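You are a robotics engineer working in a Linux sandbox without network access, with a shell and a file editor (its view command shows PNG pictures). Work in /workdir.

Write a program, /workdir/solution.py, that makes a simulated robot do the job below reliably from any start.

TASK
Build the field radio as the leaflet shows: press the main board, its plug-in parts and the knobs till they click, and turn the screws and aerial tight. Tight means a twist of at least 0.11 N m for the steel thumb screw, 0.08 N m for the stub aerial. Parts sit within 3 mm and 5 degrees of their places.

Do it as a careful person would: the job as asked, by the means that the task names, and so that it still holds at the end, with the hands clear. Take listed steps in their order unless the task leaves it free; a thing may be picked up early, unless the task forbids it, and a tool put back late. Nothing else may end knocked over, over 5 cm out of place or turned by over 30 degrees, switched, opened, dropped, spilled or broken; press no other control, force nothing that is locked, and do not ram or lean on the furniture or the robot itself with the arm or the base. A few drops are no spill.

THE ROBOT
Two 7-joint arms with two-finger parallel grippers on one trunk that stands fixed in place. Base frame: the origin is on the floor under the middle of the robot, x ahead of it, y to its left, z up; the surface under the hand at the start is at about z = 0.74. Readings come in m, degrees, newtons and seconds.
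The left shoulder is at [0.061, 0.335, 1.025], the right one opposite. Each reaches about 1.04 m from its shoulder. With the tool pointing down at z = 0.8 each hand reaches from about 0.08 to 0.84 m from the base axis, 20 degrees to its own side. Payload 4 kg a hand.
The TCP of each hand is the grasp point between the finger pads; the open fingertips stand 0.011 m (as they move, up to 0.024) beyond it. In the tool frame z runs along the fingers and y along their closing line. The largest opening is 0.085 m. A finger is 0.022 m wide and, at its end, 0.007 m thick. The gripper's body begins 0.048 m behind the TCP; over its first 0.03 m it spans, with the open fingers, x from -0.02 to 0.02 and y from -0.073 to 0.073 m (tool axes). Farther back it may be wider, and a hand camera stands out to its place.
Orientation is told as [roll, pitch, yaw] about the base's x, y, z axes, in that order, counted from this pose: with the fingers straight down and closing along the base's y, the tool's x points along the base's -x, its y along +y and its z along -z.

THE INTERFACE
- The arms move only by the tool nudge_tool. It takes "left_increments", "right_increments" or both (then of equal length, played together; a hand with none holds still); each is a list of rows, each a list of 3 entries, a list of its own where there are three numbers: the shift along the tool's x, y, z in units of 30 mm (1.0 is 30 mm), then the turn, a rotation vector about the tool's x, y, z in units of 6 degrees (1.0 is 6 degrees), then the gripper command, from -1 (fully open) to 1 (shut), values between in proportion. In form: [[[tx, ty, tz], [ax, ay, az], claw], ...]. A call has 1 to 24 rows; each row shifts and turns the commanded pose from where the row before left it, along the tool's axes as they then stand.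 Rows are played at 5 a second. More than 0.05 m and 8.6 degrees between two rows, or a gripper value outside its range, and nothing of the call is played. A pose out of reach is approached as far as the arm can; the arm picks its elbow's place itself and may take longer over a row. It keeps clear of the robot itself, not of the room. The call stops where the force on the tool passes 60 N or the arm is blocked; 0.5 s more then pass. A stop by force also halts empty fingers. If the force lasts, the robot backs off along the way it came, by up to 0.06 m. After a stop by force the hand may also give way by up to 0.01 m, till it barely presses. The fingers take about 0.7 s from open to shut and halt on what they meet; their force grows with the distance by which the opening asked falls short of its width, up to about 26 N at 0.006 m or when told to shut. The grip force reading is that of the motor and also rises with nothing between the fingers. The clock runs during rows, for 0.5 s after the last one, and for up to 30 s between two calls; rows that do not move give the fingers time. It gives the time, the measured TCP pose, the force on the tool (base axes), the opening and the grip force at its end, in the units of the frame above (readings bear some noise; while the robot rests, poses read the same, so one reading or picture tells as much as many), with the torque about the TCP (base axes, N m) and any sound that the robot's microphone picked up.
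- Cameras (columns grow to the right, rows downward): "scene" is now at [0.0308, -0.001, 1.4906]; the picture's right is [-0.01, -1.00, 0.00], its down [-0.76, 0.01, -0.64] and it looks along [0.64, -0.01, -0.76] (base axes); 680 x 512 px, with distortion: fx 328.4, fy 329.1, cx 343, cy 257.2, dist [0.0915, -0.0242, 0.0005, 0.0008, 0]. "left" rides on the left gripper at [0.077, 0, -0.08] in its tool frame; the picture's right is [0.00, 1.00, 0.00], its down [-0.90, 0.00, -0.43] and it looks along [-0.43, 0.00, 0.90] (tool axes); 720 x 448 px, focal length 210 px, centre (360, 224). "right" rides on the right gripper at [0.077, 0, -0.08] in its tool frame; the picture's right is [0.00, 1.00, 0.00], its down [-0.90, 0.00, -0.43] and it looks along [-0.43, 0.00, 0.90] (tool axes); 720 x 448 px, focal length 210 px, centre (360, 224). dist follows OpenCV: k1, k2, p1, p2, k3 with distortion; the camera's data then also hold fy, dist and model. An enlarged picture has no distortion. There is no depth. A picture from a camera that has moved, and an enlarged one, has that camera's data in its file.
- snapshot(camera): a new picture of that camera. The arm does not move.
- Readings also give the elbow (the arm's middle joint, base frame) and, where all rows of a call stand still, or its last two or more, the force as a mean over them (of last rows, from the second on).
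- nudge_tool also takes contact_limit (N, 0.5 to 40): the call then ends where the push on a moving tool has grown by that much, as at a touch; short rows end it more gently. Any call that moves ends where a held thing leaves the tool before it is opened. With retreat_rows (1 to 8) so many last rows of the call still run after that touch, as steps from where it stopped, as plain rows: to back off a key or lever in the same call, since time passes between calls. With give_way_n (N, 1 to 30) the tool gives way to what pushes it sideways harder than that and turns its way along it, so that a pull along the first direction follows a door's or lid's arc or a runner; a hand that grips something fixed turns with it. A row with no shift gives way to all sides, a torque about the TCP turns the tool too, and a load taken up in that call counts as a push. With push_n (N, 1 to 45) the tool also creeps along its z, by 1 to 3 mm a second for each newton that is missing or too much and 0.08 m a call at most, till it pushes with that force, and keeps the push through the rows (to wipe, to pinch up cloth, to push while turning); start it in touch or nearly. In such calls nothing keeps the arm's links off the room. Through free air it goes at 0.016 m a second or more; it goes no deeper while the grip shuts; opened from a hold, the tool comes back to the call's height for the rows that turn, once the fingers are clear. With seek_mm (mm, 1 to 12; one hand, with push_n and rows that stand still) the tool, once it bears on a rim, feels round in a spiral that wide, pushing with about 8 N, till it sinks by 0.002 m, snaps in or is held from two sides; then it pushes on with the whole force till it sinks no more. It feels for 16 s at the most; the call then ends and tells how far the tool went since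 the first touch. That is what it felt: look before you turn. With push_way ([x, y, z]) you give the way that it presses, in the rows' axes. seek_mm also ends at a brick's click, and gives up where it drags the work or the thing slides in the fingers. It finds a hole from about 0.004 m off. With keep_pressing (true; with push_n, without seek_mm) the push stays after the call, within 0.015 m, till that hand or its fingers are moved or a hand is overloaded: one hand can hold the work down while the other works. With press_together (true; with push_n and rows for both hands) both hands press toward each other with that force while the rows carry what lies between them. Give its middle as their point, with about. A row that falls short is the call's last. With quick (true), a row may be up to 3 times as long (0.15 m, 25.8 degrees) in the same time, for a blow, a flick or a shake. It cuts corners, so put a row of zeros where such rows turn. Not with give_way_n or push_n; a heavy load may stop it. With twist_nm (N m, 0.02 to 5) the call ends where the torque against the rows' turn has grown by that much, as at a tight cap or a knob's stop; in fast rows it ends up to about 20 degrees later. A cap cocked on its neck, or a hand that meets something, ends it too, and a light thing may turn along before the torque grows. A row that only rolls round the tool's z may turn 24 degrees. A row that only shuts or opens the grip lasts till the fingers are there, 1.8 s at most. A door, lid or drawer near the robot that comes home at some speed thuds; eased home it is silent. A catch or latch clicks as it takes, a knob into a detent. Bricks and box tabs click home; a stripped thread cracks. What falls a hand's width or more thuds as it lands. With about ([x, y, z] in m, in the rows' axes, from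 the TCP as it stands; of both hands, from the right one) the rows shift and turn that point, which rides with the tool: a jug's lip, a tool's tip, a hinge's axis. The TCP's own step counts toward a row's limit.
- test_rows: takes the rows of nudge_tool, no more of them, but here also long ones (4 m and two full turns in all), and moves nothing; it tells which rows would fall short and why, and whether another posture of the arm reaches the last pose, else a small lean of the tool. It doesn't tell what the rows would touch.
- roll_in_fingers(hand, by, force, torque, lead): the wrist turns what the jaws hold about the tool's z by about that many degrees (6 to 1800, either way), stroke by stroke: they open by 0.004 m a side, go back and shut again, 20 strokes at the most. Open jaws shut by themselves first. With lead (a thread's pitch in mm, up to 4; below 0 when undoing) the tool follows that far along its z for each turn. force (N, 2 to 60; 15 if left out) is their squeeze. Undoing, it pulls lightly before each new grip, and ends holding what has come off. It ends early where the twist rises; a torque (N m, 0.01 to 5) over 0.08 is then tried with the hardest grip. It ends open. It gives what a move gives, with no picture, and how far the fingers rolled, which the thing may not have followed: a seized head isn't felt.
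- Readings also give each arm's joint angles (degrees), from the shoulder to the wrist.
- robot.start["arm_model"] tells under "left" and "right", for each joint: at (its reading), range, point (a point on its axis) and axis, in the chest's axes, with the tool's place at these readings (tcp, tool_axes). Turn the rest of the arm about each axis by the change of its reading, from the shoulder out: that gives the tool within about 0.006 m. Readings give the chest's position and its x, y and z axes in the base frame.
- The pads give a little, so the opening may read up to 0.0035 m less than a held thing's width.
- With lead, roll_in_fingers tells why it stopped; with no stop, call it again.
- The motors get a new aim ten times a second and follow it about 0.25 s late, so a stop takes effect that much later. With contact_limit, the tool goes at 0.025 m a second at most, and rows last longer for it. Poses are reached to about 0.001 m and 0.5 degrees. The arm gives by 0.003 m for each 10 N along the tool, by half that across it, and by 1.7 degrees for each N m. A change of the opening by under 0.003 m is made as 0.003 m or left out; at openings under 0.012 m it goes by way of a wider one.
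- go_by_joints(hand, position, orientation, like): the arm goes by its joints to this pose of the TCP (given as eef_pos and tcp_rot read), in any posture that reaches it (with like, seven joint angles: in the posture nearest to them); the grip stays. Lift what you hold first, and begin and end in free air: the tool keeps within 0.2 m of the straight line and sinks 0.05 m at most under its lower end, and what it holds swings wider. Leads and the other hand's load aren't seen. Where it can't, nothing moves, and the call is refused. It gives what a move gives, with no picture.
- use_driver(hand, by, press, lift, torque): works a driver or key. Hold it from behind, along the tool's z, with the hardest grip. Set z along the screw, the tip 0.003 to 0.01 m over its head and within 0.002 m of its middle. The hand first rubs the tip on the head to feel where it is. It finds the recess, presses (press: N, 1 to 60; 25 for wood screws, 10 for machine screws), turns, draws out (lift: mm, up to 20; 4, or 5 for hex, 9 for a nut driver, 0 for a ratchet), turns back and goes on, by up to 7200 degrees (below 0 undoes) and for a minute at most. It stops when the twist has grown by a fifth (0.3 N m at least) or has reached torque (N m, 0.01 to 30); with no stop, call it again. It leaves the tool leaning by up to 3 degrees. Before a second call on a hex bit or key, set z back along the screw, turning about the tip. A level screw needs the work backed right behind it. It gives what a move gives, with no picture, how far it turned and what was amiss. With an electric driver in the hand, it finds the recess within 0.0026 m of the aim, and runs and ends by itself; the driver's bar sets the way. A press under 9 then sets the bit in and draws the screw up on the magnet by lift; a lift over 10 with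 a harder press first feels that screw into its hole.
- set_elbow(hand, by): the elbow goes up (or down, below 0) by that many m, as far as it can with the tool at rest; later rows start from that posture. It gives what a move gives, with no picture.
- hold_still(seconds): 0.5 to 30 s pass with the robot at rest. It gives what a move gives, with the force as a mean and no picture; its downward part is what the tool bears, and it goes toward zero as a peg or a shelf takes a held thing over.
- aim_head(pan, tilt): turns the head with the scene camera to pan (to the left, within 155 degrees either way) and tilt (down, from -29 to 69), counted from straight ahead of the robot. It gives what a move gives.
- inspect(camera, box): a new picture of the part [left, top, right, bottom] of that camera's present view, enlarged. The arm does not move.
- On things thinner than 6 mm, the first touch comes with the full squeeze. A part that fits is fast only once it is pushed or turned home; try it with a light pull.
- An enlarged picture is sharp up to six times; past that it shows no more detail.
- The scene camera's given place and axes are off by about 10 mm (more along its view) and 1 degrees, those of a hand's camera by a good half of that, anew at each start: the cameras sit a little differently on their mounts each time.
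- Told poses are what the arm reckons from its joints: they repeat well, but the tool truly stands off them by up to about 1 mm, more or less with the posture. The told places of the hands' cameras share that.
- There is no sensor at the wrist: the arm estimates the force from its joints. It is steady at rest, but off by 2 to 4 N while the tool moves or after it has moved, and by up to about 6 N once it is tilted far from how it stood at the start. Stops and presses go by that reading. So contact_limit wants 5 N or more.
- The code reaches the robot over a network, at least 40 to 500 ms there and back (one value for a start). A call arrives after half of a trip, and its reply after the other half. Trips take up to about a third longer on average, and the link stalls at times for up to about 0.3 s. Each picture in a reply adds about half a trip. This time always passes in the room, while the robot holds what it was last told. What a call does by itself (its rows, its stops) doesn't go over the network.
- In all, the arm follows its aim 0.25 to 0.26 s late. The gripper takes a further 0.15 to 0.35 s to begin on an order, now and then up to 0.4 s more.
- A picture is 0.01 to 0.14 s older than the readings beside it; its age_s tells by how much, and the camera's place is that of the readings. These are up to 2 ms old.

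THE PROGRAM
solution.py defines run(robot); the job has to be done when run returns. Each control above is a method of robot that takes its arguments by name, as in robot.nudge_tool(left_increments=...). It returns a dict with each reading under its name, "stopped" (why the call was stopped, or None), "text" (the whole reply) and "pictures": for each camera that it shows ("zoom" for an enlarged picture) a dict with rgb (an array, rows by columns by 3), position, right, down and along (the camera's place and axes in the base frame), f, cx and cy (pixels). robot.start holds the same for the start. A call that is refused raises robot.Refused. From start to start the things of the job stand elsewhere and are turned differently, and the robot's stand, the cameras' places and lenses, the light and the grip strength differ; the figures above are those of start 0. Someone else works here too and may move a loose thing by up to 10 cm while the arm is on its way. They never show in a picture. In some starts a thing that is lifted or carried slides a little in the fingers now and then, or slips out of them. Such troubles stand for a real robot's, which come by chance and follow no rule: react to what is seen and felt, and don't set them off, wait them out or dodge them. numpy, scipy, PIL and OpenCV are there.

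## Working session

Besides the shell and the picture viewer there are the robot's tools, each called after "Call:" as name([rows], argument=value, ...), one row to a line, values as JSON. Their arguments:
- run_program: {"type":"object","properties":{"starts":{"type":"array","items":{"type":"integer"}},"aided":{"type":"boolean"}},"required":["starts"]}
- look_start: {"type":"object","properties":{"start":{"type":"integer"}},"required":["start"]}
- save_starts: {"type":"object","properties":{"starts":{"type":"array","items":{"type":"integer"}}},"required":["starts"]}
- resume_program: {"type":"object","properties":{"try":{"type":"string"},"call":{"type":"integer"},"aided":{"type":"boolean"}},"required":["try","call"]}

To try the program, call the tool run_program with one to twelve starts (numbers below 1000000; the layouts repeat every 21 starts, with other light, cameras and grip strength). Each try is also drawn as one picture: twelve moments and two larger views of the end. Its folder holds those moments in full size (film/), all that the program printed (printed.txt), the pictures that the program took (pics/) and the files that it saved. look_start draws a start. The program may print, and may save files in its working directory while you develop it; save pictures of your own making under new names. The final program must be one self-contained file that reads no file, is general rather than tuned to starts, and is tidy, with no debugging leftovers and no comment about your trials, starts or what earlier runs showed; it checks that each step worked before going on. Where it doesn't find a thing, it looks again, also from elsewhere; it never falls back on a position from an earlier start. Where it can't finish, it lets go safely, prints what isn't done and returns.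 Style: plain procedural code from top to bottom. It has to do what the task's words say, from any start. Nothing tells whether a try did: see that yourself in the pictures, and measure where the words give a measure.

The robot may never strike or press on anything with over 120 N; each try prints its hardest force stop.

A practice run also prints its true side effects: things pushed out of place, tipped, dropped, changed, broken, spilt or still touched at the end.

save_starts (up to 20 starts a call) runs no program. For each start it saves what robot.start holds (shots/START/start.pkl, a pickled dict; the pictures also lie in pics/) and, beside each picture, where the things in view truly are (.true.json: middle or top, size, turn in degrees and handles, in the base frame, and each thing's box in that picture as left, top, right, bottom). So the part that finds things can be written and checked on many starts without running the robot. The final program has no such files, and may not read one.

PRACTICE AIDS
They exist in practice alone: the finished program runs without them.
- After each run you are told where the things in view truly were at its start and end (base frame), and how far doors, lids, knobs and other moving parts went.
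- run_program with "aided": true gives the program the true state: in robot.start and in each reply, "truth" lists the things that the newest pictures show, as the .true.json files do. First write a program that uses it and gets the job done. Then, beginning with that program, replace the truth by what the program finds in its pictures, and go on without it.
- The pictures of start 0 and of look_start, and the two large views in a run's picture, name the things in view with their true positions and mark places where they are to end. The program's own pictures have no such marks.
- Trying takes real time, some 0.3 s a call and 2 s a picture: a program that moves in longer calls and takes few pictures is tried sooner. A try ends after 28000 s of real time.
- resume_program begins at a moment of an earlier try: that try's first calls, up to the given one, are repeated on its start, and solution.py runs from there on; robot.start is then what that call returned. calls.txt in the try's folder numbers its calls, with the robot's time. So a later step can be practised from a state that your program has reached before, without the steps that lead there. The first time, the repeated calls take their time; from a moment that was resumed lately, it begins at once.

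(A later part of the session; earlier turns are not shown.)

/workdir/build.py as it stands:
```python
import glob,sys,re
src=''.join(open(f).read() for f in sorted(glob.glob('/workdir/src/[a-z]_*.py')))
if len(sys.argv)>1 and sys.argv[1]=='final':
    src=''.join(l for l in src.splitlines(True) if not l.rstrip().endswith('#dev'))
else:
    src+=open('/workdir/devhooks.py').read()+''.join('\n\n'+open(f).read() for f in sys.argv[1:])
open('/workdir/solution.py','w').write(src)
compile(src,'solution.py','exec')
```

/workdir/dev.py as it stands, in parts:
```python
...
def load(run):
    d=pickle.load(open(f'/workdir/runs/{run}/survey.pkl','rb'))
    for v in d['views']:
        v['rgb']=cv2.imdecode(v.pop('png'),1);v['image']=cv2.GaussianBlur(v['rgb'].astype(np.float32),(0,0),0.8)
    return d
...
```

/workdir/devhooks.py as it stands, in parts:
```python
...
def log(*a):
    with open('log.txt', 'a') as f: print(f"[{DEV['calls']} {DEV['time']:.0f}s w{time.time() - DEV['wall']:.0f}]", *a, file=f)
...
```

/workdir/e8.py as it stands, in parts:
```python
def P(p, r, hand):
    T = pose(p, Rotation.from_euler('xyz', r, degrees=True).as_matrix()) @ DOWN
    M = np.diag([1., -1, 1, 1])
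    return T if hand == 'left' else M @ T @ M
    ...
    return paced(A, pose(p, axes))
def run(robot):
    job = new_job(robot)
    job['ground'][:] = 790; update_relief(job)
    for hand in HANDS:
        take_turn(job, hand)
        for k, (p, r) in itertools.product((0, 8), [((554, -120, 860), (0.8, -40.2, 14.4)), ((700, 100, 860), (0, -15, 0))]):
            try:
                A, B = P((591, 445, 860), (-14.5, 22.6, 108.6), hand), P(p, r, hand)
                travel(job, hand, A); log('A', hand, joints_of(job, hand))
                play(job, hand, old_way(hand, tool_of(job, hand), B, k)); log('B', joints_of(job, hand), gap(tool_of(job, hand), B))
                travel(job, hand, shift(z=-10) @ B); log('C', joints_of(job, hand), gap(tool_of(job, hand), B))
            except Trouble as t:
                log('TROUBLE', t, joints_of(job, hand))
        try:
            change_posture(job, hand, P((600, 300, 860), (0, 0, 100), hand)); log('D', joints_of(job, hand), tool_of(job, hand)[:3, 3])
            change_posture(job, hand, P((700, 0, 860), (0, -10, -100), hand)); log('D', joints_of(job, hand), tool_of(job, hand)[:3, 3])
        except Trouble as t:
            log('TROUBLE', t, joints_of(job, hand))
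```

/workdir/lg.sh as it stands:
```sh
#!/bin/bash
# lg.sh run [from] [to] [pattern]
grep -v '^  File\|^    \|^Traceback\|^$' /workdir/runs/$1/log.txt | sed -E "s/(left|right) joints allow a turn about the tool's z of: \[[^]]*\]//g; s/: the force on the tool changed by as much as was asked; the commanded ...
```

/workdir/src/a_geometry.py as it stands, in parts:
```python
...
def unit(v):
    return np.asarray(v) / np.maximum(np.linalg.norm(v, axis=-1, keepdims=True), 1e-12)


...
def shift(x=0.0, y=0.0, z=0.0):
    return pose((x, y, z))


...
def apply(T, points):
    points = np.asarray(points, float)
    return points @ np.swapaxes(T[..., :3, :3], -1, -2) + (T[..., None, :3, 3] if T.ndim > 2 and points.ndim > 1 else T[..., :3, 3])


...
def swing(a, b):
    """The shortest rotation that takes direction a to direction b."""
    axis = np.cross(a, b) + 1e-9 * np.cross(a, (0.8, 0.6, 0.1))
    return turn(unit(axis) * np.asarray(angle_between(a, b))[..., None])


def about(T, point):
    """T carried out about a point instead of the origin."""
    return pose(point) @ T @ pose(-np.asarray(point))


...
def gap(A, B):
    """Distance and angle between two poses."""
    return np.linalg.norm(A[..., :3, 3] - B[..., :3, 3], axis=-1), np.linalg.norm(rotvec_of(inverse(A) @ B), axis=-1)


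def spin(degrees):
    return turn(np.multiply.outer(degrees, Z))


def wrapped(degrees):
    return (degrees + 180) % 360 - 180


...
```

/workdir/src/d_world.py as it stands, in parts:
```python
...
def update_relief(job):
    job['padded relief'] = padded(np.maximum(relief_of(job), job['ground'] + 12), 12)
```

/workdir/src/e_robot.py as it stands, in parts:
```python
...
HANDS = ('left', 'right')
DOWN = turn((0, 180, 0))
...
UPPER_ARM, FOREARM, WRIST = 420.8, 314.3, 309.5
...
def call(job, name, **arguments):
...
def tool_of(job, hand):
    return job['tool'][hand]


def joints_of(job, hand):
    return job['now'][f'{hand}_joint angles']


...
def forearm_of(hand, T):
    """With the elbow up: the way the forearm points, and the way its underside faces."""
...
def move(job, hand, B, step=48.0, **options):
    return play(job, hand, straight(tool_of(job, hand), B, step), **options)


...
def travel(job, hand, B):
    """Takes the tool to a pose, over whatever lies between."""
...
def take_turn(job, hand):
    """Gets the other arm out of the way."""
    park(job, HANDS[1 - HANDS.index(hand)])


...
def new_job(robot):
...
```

```bash
cd /workdir; python - <<'E'
s=open('e8.py').read()
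s=s[:s.index('def run(')]+'''def run(robot):
    job = new_job(robot)
    job['ground'][:] = 790; update_relief(job)
    for hand in HANDS:
        take_turn(job, hand)
        for p, r, q, t in [((700, 350, 950), (0, -35, 0), (554, -120, 860), (0.8, -40.2, 14.4)), ((700, 350, 950), (0, -35, 100), (700, 100, 860), (0, -15, 120)),
                           ((700, 350, 950), (0, -35, 0), (760, 380, 860), (0, -55, 0))]:
            try:
                A, B = P(p, (0, r[1], 0), hand) @ spin(r[2]), P(q, (t[0], t[1], 0), hand) @ spin(t[2])
                travel(job, hand, A); A = tool_of(job, hand)
                A = about(swing(A[:3, 2], unit(forearm_of(hand, A)[0] + 0.2 * forearm_of(hand, A)[1])), apply(A, -WRIST * Z)) @ A
                move(job, hand, A); log('A', hand, joints_of(job, hand))
                j = joints_of(job, hand)
                call(job, 'go_by_joints', hand=hand, position=(A[:3, 3] / 1000).tolist(), like=[*j[:4], wrapped(j[4] + 180), -j[5], wrapped(j[6] + 180)],
                     orientation=Rotation.from_matrix((A @ DOWN)[:3, :3]).as_euler('xyz', degrees=True).tolist())
                move(job, hand, B); log('B', joints_of(job, hand), gap(tool_of(job, hand), B))
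                travel(job, hand, shift(z=-10) @ B); log('C', joints_of(job, hand), gap(tool_of(job, hand), B))
            except Trouble as t:
                log('TROUBLE', t, joints_of(job, hand))
'''
open('e8.py','w').write(s)
E
python build.py e8.py; python - <<'E'
import pickle,glob
d=pickle.load(open(glob.glob('/workdir/shots/*/start.pkl')[0],'rb'));print([j['range'] for j in d['arm_model']['left']['joints']] if 'joints' in d['arm_model']['left'] else d['arm_model']['left'])
E
```

```text
{'at': [-4.64, 16.42, -38.34, 85.41, 10.2, 81.73, 146.06], 'range': [[-175.0, 175.0], [-126.0, 126.0], [-175.0, 175.0], [2.0, 145.0], [-175.0, 175.0], [-117.0, 117.0], [-175.0, 175.0]], 'point': [[0.06, 0.33, -0.1284], [0.0596, 0.3354, 0.0], [0.1183, 0.3465, 0.2018], [0.1742, 0.346, 0.4047], [0.3417, 0.2253, 0.3758], [0.4285, 0.1665, 0.3605], [0.4284, 0.1664, 0.1931]], 'axis': [[0.0, 0.0, -1.0], [-0.081, 0.9967, 0.0], [0.2817, 0.0229, 0.9592], [0.5296, 0.8299, -0.1753], [0.8201, -0.5538, -0.1442], [0.5597, 0.8287, 0.0], [-0.0003, 0.0001, -1.0]], 'slides': [False, False, False, False, False, False, False], 'tcp': [0.4283, 0.1664, 0.051], 'tool_axes': [[-1.0, 0.0015, 0.0003], [0.0015, 1.0, 0.0001], [-0.0003, 0.0001, -1.0]]}
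```

Call:
run_program(starts=[28], aided=true)

```text
start 28: the program ran to its end; ended at 248 s after 70 calls; force stops 0; side effects: none; picture: runs/022_start28/film.png
truly, at the start (base frame, m): orange battery middle [0.57, 0.108, 0.761], turned -87.0 degrees; radio lid middle [0.77, 0.35, 0.78], turned -90.0 degrees; green main board middle [0.645, 0.345, 0.771], turned -90.0 degrees; red tuner module middle [0.595, -0.229, 0.76], turned -157.0 degrees; blue processor module middle [0.741, -0.189, 0.763], turned 159.0 degrees; purple display module middle [0.714, -0.1, 0.761], turned -131.0 degrees; silver crystal middle [0.527, 0.01, 0.758], turned 60.0 degrees; black buzzer middle [0.801, -0.228, 0.761], turned 137.0 degrees; tin shield middle [0.812, 0.001, 0.762], turned 133.0 degrees; steel thumb screw middle [0.507, -0.01, 0.748], turned -62.0 degrees; steel thumb screw middle [0.592, -0.134, 0.762], turned 58.0 degrees; steel thumb screw middle [0.664, -0.278, 0.762], turned -107.0 degrees; steel thumb screw middle [0.726, -0.335, 0.762], turned 86.0 degrees; black radio knob middle [0.64, -0.182, 0.761], turned 71.0 degrees; black radio knob middle [0.495, -0.181, 0.751], turned -88.0 degrees; black radio knob middle [0.817, -0.355, 0.761], turned 151.0 degrees
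truly, at the end (base frame, m): orange battery middle [0.57, 0.108, 0.761], turned -87.0 degrees; radio lid middle [0.77, 0.35, 0.78], turned -90.0 degrees; green main board middle [0.645, 0.345, 0.771], turned -90.0 degrees; red tuner module middle [0.595, -0.229, 0.76], turned -157.0 degrees; blue processor module middle [0.741, -0.189, 0.763], turned 159.0 degrees; purple display module middle [0.714, -0.1, 0.761], turned -131.0 degrees; silver crystal middle [0.527, 0.01, 0.758], turned 60.0 degrees; black buzzer middle [0.801, -0.228, 0.761], turned 137.0 degrees; tin shield middle [0.812, 0.001, 0.762], turned 133.0 degrees; steel thumb screw middle [0.507, -0.01, 0.748], turned -62.0 degrees; steel thumb screw middle [0.592, -0.134, 0.762], turned 58.0 degrees; steel thumb screw middle [0.664, -0.278, 0.762], turned -107.0 degrees; steel thumb screw middle [0.726, -0.335, 0.762], turned 86.0 degrees; black radio knob middle [0.64, -0.182, 0.761], turned 71.0 degrees; black radio knob middle [0.495, -0.181, 0.751], turned -88.0 degrees; black radio knob middle [0.817, -0.355, 0.761], turned 151.0 degrees
```

```bash
cd /workdir; ./lg.sh 022_start28 | cut -c1-220
```

```text
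[5 8s w9] A left [-20.6, 33, -27.2, 95.5, 52.4, 17.8, 137]
[6 18s w17] go_by_joints {hand: left, position: [0.73, 0.35, 0.97], like: [-20.6, 33, -27.2, 95.5, -127.60, -17.8, -43], orientation: [1.93, -42.27, -0.36]} left [729.7 359.5 975.3] F [-0.5 0.4 3.5] w 85.3 | 
[7 22s w21] B [51.7, 48.1, -9, 85.2, -113.4, -44.2, -91.7] (np.float64(2.50), np.float64(0.31))
[10 40s w36] go_by_joints {hand: left, position: [0.46, -0.29, 0.96], like: [45.1, 41.6, -21, 79.2, 0, 20, 153.76], orientation: [-21.25, -36.34, -23.57]} left [ 468.3 -295.4 961.3] F [-0.6 0.2 0.3] w 85.3 | 
[12 42s w38] C [74.6, 50.9, 31.3, 86.5, 22.4, 26.6, 117.4] (np.float64(8.21), np.float64(0.31))
[17 59s w53] set_elbow {hand: left, by: 0.04} left [698.3 350.6 951.7] F [-1.2 0.9 2.4] w 85.3 | 
[18 60s w54] A left [18.9, 31.7, 32.3, 97.5, -57.8, 19.5, -27.9]
[19 70s w61] go_by_joints {hand: left, position: [0.72, 0.35, 0.97], like: [18.9, 31.7, 32.3, 97.5, 122.19, -19.5, 152.10], orientation: [41.86, 8.09, -96.54]} left [729.8 358.2 976.1] F [-0.4 0.9 0.8] w 85.3 | 
[20 72s w63] B [41.4, 54.8, 42.7, 66.2, 144.6, -56.6, 119.2] (np.float64(1.94), np.float64(0.18))
[23 87s w72] go_by_joints {hand: left, position: [0.86, -0.00, 1.10], like: [40.7, 49.8, 45.7, 56.9, 0, 20, -71.03], orientation: [58.14, 16.33, -122.27]} left [ 869.7 -3.3 1102.2] F [-2.1 2.1 2.7] w 85.3 | 
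[25 91s w75] C [34.6, 52.1, 26.5, 67, -20.1, 51, -69.3] (np.float64(9.30), np.float64(0.09))
[28 96s w81] A left [23.6, 33.8, 40.4, 97.3, -66.2, 23.6, -121.9]
[29 106s w87] go_by_joints {hand: left, position: [0.73, 0.36, 0.97], like: [23.6, 33.8, 40.4, 97.3, 113.80, -23.6, 58.09], orientation: [1.65, -42.50, 0.18]} left [732. 361.1 976.5] F [0.2 2.7 3.2] w 85.3 | 
[30 109s w91] B [19.9, 52.2, 40.6, 107.4, 37.1, -39.8, 127.5] (np.float64(1.36), np.float64(0.41))
[33 129s w105] go_by_joints {hand: left, position: [0.62, 0.39, 0.85], like: [18.3, 38.3, 37.4, 104.8, 0, 20, -178.24], orientation: [0.70, -22.36, 4.46]} left [622. 392.8 851.4] F [ 0.8 -1.1 0.8] w 85.3 | 
[35 132s w108] C [-24.9, 51.8, -28, 105.7, -14.4, -30, -145.9] (np.float64(10.16), np.float64(0.14))
[38 141s w115] go_by_joints {hand: left, position: [0.62, 0.39, 0.84], like: [-23.3, 37.7, -25, 102.9, 0, 20, -173.70], orientation: [2.55, -22.20, -0.20]} left [622.2 394.1 848.9] F [0.1 0.7 2.7] w 85.3 | 
[43 150s w122] set_elbow {hand: right, by: 0.02} right [ 699.6 -349.6 950.5] F [ 0.5 -0.7 -0.9] w 85.3 | 
[44 151s w122] A right [-19.5, 32.5, -25.5, 95.7, 50.2, 17.2, 138.9]
[45 161s w128] go_by_joints {hand: right, position: [0.72, -0.35, 0.97], like: [-19.5, 32.5, -25.5, 95.7, -129.8, -17.2, -41.10], orientation: [-1.92, -42.17, 0.34]} right [ 728.7 -359.2 973.3] F [ 0.3 0.2 -0.6] w 85.3 |
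[46 164s w131] B [58.7, 47.1, 2.8, 85.1, -124.4, -38.9, -114.2] (np.float64(3.82), np.float64(0.29))
[49 182s w142] go_by_joints {hand: right, position: [0.46, 0.29, 0.96], like: [53, 39.8, -7.2, 79.4, 0, 20, 125.20], orientation: [36.10, -22.56, -5.14]} right [466.3 298.8 967.2] F [-1.9 1.6 -2.6] w 85.3 | 
[51 184s w145] C [76.7, 52.4, 35.2, 86.4, 16.5, 25.5, 93.1] (np.float64(10.80), np.float64(0.42))
[54 190s w149] A right [4.7, 30, 11.1, 96.6, -26.3, 12.1, 105.8]
[55 200s w157] go_by_joints {hand: right, position: [0.73, -0.36, 0.97], like: [4.7, 30, 11.1, 96.6, 153.7, -12.1, -74.19], orientation: [42.35, 5.44, -98.58]} right [ 733.8 -361. 976.5] F [ 2.5 1.2 -2. ] w 85.3 | 
[56 202s w160] B [39.1, 53.4, 36.7, 66.3, 150.6, -54.8, -124.2] (np.float64(0.84), np.float64(0.37))
[59 217s w170] go_by_joints {hand: right, position: [0.86, 0.00, 1.10], like: [39.1, 48.5, 40.8, 57.4, 0, 20, 47.82], orientation: [51.27, 35.24, -92.55]} right [ 868.1 0.7 1101. ] F [ 1.7 0.6 -1.7] w 85.3 | 
[61 220s w173] C [34.3, 51.8, 25.6, 67.5, -19.3, 50.4, 50.1] (np.float64(10.06), np.float64(0.30))
[65 230s w180] set_elbow {hand: right, by: 0.05} right [ 701.7 -349.9 951.1] F [ 2.3 0.3 -1.9] w 85.3 | 
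[66 231s w181] A right [20.3, 32.8, 34.8, 96.7, -60.5, 20.8, -126.1]
[67 242s w188] go_by_joints {hand: right, position: [0.73, -0.35, 0.97], like: [20.3, 32.8, 34.8, 96.7, 119.5, -20.8, 53.90], orientation: [-2.12, -42.72, 0.59]} right [ 735.2 -360.2 977.7] F [-0.6 -0.4 -2.8] w 85.3 | 
[68 245s w191] B [-36.7, 58.8, -48.9, 105, 148.4, 35.3, 63.9] (np.float64(0.74), np.float64(0.30))
[70 248s w194] set_elbow {hand: right, by: 0.06} right [ 759.6 -379.8 849.6] F [-0.4 1.1 0.2] w 85.3 | 
[70 248s w194] C [-22, 50.8, -23.9, 105.7, 168.7, 29.4, 28.5] (np.float64(10.40), np.float64(0.24))
```

```bash
cd /workdir && wc -l src/*.py && cat src/e_robot.py
```

```text
   240 src/a_geometry.py
   143 src/b_models.py
   111 src/c_fit.py
   305 src/d_search.py
   104 src/d_world.py
   348 src/e_robot.py
   330 src/f_scene.py
   291 src/g_plan.py
   646 src/h_job.py
  2518 total


# ---------------------------------------------------------------- the arms

HANDS = ('left', 'right')
DOWN = turn((0, 180, 0))
SIDE = {'left': 1, 'right': -1}
SHOULDER = {'left': np.array([60, 330, 1025]), 'right': np.array([60, -330, 1025])}
UPPER_ARM, FOREARM, WRIST = 420.8, 314.3, 309.5
REACH = 730
PARKED = {'left': np.array([400, 520, 1020]), 'right': np.array([400, -520, 1020])}
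MOUNT = shift(77, 0, -80) @ turn((0, -25.48, 0)) @ spin(90)


class Trouble(Exception):
    """A step did not work out; it may be tried again."""


def call(job, name, **arguments):
    try:
        reply = getattr(job['robot'], name)(**arguments)
    except job['robot'].Refused as refusal:
        raise Trouble(f'{name} was refused: {refusal}') from None
    trace(job, name, arguments, reply) #dev
    for sound in re.findall('snap|click|pop', reply['text'].partition('heard:')[2].partition('\n')[0]):
        job['click'] = sound != 'pop'
    if 'left_eef_pos' in reply:
        take_readings(job, reply)
    return reply


def take_readings(job, reply):
    job['now'] = reply
    for hand in HANDS:
        axes = Rotation.from_euler('xyz', reply[f'{hand}_tcp_rot'], degrees=True).as_matrix()
        job['tool'][hand] = pose(1000 * np.array(reply[f'{hand}_eef_pos']), axes) @ DOWN


def tool_of(job, hand):
    return job['tool'][hand]


def joints_of(job, hand):
    return job['now'][f'{hand}_joint angles']


def opening_of(job, hand):
    return 1000 * job['now'][f'{hand}_gripper_width']


def lean_of(T):
    """How far the tool is tilted from pointing down."""
    return angle_between(T[..., :3, 2], -Z)


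def arm_of(hand, T):
    """From the shoulder to the middle of the wrist."""
    return T[..., :3, 3] - WRIST * T[..., :3, 2] - SHOULDER[hand]


def forearm_of(hand, T):
    """With the elbow up: the way the forearm points, and the way its underside faces."""
    arm = arm_of(hand, T)
    length = np.linalg.norm(arm, axis=-1, keepdims=True)
    slope = np.arccos(np.clip((length ** 2 + FOREARM ** 2 - UPPER_ARM ** 2) / (2 * length * FOREARM), -1, 1))
    ahead = unit(arm)
    up = unit(Z - ahead * ahead[..., 2:])
    return np.cos(slope) * ahead - np.sin(slope) * up, -np.sin(slope) * ahead - np.cos(slope) * up


def roll_of(hand, T):
    """About what the last joint reads at a tool pose."""
    forearm = forearm_of(hand, T)[0]
    across, along = np.sum(forearm * T[..., :3, 1], -1), np.sum(forearm * T[..., :3, 0], -1)
    return -SIDE[hand] * np.degrees(np.arctan2(across, along))


def in_reach(hand, T, spare=0.0):
    """Whether the arm gets to a pose without overstretching and without its wrist flipping over."""
    arm, (forearm, underside), pointing = arm_of(hand, T), forearm_of(hand, T), T[..., :3, 2]
    return ((np.linalg.norm(arm, axis=-1) < REACH - spare) & (arm[..., 0] > 150) & (np.abs(roll_of(hand, T)) < 152)
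            & (angle_between(forearm, pointing) < 108) & (angle_between(underside, pointing) < 76))


def drawn_in(hand, T):
    """Poses moved toward the shoulder where they are out of reach."""
    arm = arm_of(hand, T)
    excess = np.linalg.norm(arm[..., :2], axis=-1) - np.sqrt(REACH ** 2 - arm[..., 2] ** 2)
    return pose(-unit(arm * (1, 1, 0)) * excess.clip(0)[..., None]) @ T


def straight(A, B, step=48.0, angle=8.4):
    """Evenly spaced poses from A (left out) to B."""
    distance, turned = gap(A, B)
    count = max(1, int(np.ceil(max(distance / step, turned / angle))))
    s = np.arange(1, count + 1)[:, None] / count
    return pose(A[:3, 3] + s * (B[:3, 3] - A[:3, 3]), (A @ turn(s * rotvec_of(inverse(A) @ B)))[:, :3, :3])


def rows_of(job, hand, path):
    poses = np.concatenate([[tool_of(job, hand)], path])
    steps = inverse(poses[:-1]) @ poses[1:]
    return [[(move / 30).tolist(), (rotvec / 6).tolist(), job['claw'][hand]]
            for move, rotvec in zip(steps[:, :3, 3], rotvec_of(steps))]


def check_hold(job, hand):
    if job['held'][hand] and ('left the tool' in str(job['now']['stopped']) or opening_of(job, hand) < 3):
        (thing, held), job['held'][hand] = job['held'][hand], None
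        lose(thing, apply(tool_of(job, hand) @ held, thing['model']['middle']))
        raise Trouble(f"the {thing['kind']} slipped out of the fingers")


def play(job, hand, path, **options):
    rows = rows_of(job, hand, path)
    for i in range(0, len(rows), 24):
        reply = call(job, 'nudge_tool', **{f'{hand}_increments': rows[i:i + 24]}, **options)
        check_hold(job, hand)
        if reply['stopped']:
            break
    return reply


def move(job, hand, B, step=48.0, **options):
    return play(job, hand, straight(tool_of(job, hand), B, step), **options)


def stay(job, hand, rows=1, **options):
    return play(job, hand, [tool_of(job, hand)] * rows, **options)


def set_claw(job, hand, opening):
    job['claw'][hand] = float(np.clip(1 - opening / 42.5, -1, 1))


def grip(job, hand, opening):
    set_claw(job, hand, opening)
    return stay(job, hand)


def feasible(job, hand, path):
    picks = np.unique(np.linspace(0, len(path) - 1, 24).round().astype(int))
    return 'every row' in call(job, 'test_rows', **{f'{hand}_increments': rows_of(job, hand, path[picks])})['text']


def crossing(hand, A, B, tilts, yaws):
    """A way from A to B that moves the wrist in a line; the tool comes upright on it as far as it must for the wrist not to flip over."""
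    s = np.linspace(0, 1, 61)[:, None]
    wrists = (1 - s) * apply(A, -WRIST * Z) + s * apply(B, -WRIST * Z)
    for power in (1, 1.5, 2.5, 5):
        axes = (turn((1 - s) ** power * tilts[0] + s ** power * tilts[1]) @ spin(np.linspace(*yaws, len(s))) @ DOWN)[:, :3, :3]
        way = pose(np.c_[(wrists + WRIST * axes[:, :, 2])[:, :2], (1 - s) * A[2, 3] + s * B[2, 3]], axes)
        slack = angle_between(forearm_of(hand, way)[1], axes[:, :, 2])
        if slack.max() <= max(78, slack[0], slack[-1]):
            break
    return way


def crossings(job, hand, A, B):
    """Ways from A to B, one for each sense of turning; the likelier comes first."""
    tilts = [rotvec_of(swing(-Z, T[:3, 2])) for T in (A, B)]
    first, last = (rotvec_of(turn(-tilt) @ T @ DOWN)[2] for tilt, T in zip(tilts, (A, B)))
    short = wrapped(last - first)
    ways = [crossing(hand, A, B, tilts, (first, first + sweep)) for sweep in (short, short - np.copysign(360, short))]
    rolls = [np.unwrap(roll_of(hand, way), period=360) for way in ways]
    return [ways[i] for i in np.argsort([abs(roll[-1] - roll[0] + joints_of(job, hand)[6]) for roll in rolls])]


def headroom(job, hand, tools):
    """How far the hand and its load stay above everything at these poses."""
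    points = np.vstack([p[::3] for p in gripper_points(round(max(opening_of(job, hand), 42.5 * (1 - job['claw'][hand]))))])
    if job['held'][hand]:
        thing, held = job['held'][hand]
        points = np.vstack([points, apply(held, thing['model']['edges'][::5, 0])])
    return clearance(job['padded relief'], apply(tools, points))


def lifted_clear(job, hand, way):
    """A way raised so that the hand and its load pass over everything."""
    heights = way[:, 2, 3] + np.maximum(0, 15 - headroom(job, hand, way))
    heights = np.minimum(np.maximum.accumulate(heights), np.maximum.accumulate(heights[::-1])[::-1])
    raised = way.copy()
    raised[:, 2, 3] = heights
    return np.concatenate([straight(way[0], raised[0], 4), raised[1:], straight(raised[-1], way[-1], 4)])


def paced(A, path):
    """As few poses of a path as the limits of a row allow."""
    poses = np.concatenate([[A], path])
    distance, angle = gap(poses[:-1], poses[1:])
    bends = angle_between(*(np.diff(poses[i:len(poses) - 1 + i, :3, 3], axis=0) + 1e-6 for i in (0, 1)))
    corners = np.r_[(bends > 35) & (np.minimum(distance[:-1], distance[1:]) > 1), True]
    kept, last = [], A
    for i, T in enumerate(path):
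        if corners[i] or np.any(np.greater(gap(last, path[i + 1]), (48, 8.4))):
            kept.extend(straight(last, T))
            last = T
    return np.array(kept)


def travel(job, hand, B):
    """Takes the tool to a pose, over whatever lies between."""
    B = drawn_in(hand, B)
    for _ in range(3):
        A = tool_of(job, hand)
        for way in crossings(job, hand, A, B) * (joints_of(job, hand)[5] > 0):
            path = paced(A, drawn_in(hand, lifted_clear(job, hand, way)))
            if len(path) < 4 or feasible(job, hand, path):
                play(job, hand, path)
                break
        else:
            change_posture(job, hand, B)
        if np.all(np.less(gap(tool_of(job, hand), B), (15, 3))):
            return raise_elbow(job, hand)
    job['beyond'][hand].append(B)
    raise Trouble(f'the {hand} arm did not get where it should')


def raise_elbow(job, hand):
    T = tool_of(job, hand)
    sag = (apply(T, -WRIST * Z) - FOREARM * forearm_of(hand, T)[0])[2] - 1000 * job['now'][f'{hand}_elbow'][2]
    if sag > 30:
        call(job, 'set_elbow', hand=hand, by=float(sag - 10) / 1000)
        check_hold(job, hand)


def change_posture(job, hand, B):
    """Goes by the joints, well above the bench, where rows alone cannot; a flipped wrist is turned back while it is nearly straight."""
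    A, B = drawn_in(hand, np.array([shift(z=max(0, 960 - T[2, 3])) @ T for T in (tool_of(job, hand), B)]))
    move(job, hand, A)
    like = [*job['robot'].start[f'{hand}_joint angles'][:6], float(roll_of(hand, B))]
    if joints_of(job, hand)[5] <= 0:
        wrist = apply(A, -WRIST * Z)
        bend = rotvec_of(swing(A[:3, 2], unit(wrist - 1000 * np.array(job['now'][f'{hand}_elbow']))))
        play(job, hand, about(turn(np.linspace(0, 1, 16)[1:, None] * (bend - 10 * unit(bend))), wrist) @ A)
        A = tool_of(job, hand)
        B = about(swing(A[:3, 2], unit(forearm_of(hand, A)[0] + 0.35 * forearm_of(hand, A)[1])), wrist) @ A
        like = [*joints_of(job, hand)[:4], 0, 20, float(roll_of(hand, B))]
    call(job, 'go_by_joints', hand=hand, position=(B[:3, 3] / 1000).tolist(), like=like,
         orientation=Rotation.from_matrix((B @ DOWN)[:3, :3]).as_euler('xyz', degrees=True).tolist())
    check_hold(job, hand)


def park(job, hand):
    if np.linalg.norm(tool_of(job, hand)[:3, 3] - PARKED[hand]) > 30:
        poses = pose(PARKED[hand]) @ spin(np.arange(0, 360, 10)) @ DOWN
        travel(job, hand, poses[np.abs(roll_of(hand, poses) - np.clip(joints_of(job, hand)[6], -90, 90)).argmin()])


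def take_turn(job, hand):
    """Gets the other arm out of the way."""
    park(job, HANDS[1 - HANDS.index(hand)])


# ---------------------------------------------------------------- the hand cameras

def camera_pose(picture):
    u, _, vt = np.linalg.svd(np.stack([picture['right'], picture['down'], picture['along']], 1))
    return pose(1000 * np.array(picture['position']), u @ vt)


def wide_view(job, hand, T):
    """The geometry of the hand camera's whole picture with the tool at T."""
    lens = job['lens'][hand]
    return {'pose': T @ MOUNT @ lens['error'], 'f': lens['f'], 'centre': lens['centre']}


def view_of(job, hand, shot, point):
    """A picture of what lies round a point, made ready for searching and fitting.

    The camera's told place gives the tool's pose more steadily than a move's reply does, but for a constant offset.
    """
    lens, tool = job['lens'][hand], camera_pose(shot) @ inverse(MOUNT)
    lens['offsets'].append(tool[:3, 3] - tool_of(job, hand)[:3, 3])
    job['tool'][hand] = tool = pose(-np.median(lens['offsets'], axis=0)) @ tool
    view = {'hand': hand, 'tool': tool, 'pose': tool @ MOUNT @ lens['error'], 'f': shot['f'], 'cast': lens['cast'],
            'centre': np.array([shot['cx'], shot['cy']]) - 0.5, 'rgb': shot['rgb'], 'opening': opening_of(job, hand),
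            'image': cv2.GaussianBlur(shot['rgb'].astype(np.float32), (0, 0), 0.8), 'load': job['held'][hand]}
    view['scale'] = scale_at(view, point)
    view['around'] = surroundings(view['rgb'], view['scale'])
    mask_fingers(view)
    return view


def mask_fingers(view):
    view['mask'] = np.zeros(view['rgb'].shape[:2], np.uint8)
    blank(view, pad_solids(view['opening']) + finger_solids(view['opening']), view['tool'], view['f'] / 120)


def picture(job, hand, points):
    """A view enlarged as far as it can be with all these points in it."""
    size = job['lens'][hand]['size']
    uv = project(wide_view(job, hand, tool_of(job, hand)), points)
    half = size / 2 * np.clip((np.ptp(uv, axis=0) / size).max(), 1 / 6, 1)
    middle = np.clip((uv.min(0) + uv.max(0)) / 2, half, size - half)
    corners = [int(c) for c in np.r_[middle - half, middle + half].round()]
    return view_of(job, hand, call(job, 'inspect', camera=hand, box=corners)['pictures']['zoom'], points.mean(0))


TILTS = [np.zeros(3)] + [tilt * apply(spin(way), X) for tilt in (15, 30, 45, 60) for way in range(0, 360, 45)]
ATTITUDES = np.array([turn(tilt) @ spin(yaw) @ DOWN for tilt in TILTS for yaw in range(0, 360, 30)])


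def look_pose(job, hand, eye, points, roll):
    """The handiest tool pose that puts the camera at the eye and shows the points ahead of the fingers, and its cost."""
    T = pose(eye - apply(ATTITUDES, MOUNT[:3, 3])) @ ATTITUDES
    seen = apply(inverse(T @ MOUNT), points)
    across, down = np.moveaxis(seen[..., :2] / np.maximum(seen[..., 2:], 1), -1, 0)
    shown = (np.abs(across).max(1) < 1.3) & (down.min(1) > -1.0) & (down.max(1) < 0.45)
    cost = np.abs(roll_of(hand, T) - roll) / 60 + lean_of(T) / 40 + 2 * np.hypot(across.mean(1), down.mean(1))
    hand_points = np.vstack([p[::3] for p in gripper_points(85)])
    for i in sorted(np.flatnonzero(shown & in_reach(hand, T, 3)), key=cost.__getitem__):
        if clearance(job['padded relief'], apply(T[i], hand_points)) > 15:
            return T[i], cost[i]
    return None, np.inf


def look(job, hand, eyes, points, roll=None):
    """A view of the points from the best of the (eye, cost) pairs, or None where the hand gets to none."""
    roll = joints_of(job, hand)[6] if roll is None else roll
    options = [(*look_pose(job, hand, eye, points, roll), extra) for eye, extra in eyes]
    T = min(options, key=lambda option: option[1] + option[2])[0]
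    if T is None:
        return None
    take_turn(job, hand)
    set_claw(job, hand, 85)
    travel(job, hand, T)
    return picture(job, hand, points)


def forget_setbacks(job):
    """Empties the lists of poses that a hand should avoid and of places where nothing could be put down."""
    job['beyond'], job['spoilt'] = {hand: [] for hand in HANDS}, []


def new_job(robot):
    job = {'robot': robot, 'tool': {}, 'claw': dict.fromkeys(HANDS, -1.0), 'held': dict.fromkeys(HANDS), 'lens': {},
           'things': [], 'at work': None, 'click': False, 'reviewed': [], 'searches': 0, 'vain searches': 0, 'mistaken': [],
           'ground': np.full(PLAN_SIZE, TABLE + 140, np.float32)}
    forget_setbacks(job)
    take_readings(job, robot.start)
    update_relief(job)
    for hand in HANDS:
        first = robot.start['pictures'][hand]
        job['lens'][hand] = {'error': pose(), 'offsets': [], 'f': first['f'], 'centre': np.array([first['cx'], first['cy']]),
                             'size': np.array(first['rgb'].shape[1::-1])}
        job['lens'][hand]['cast'] = mat_tint(first['rgb'], wide_view(job, hand, tool_of(job, hand)))
    return job
```

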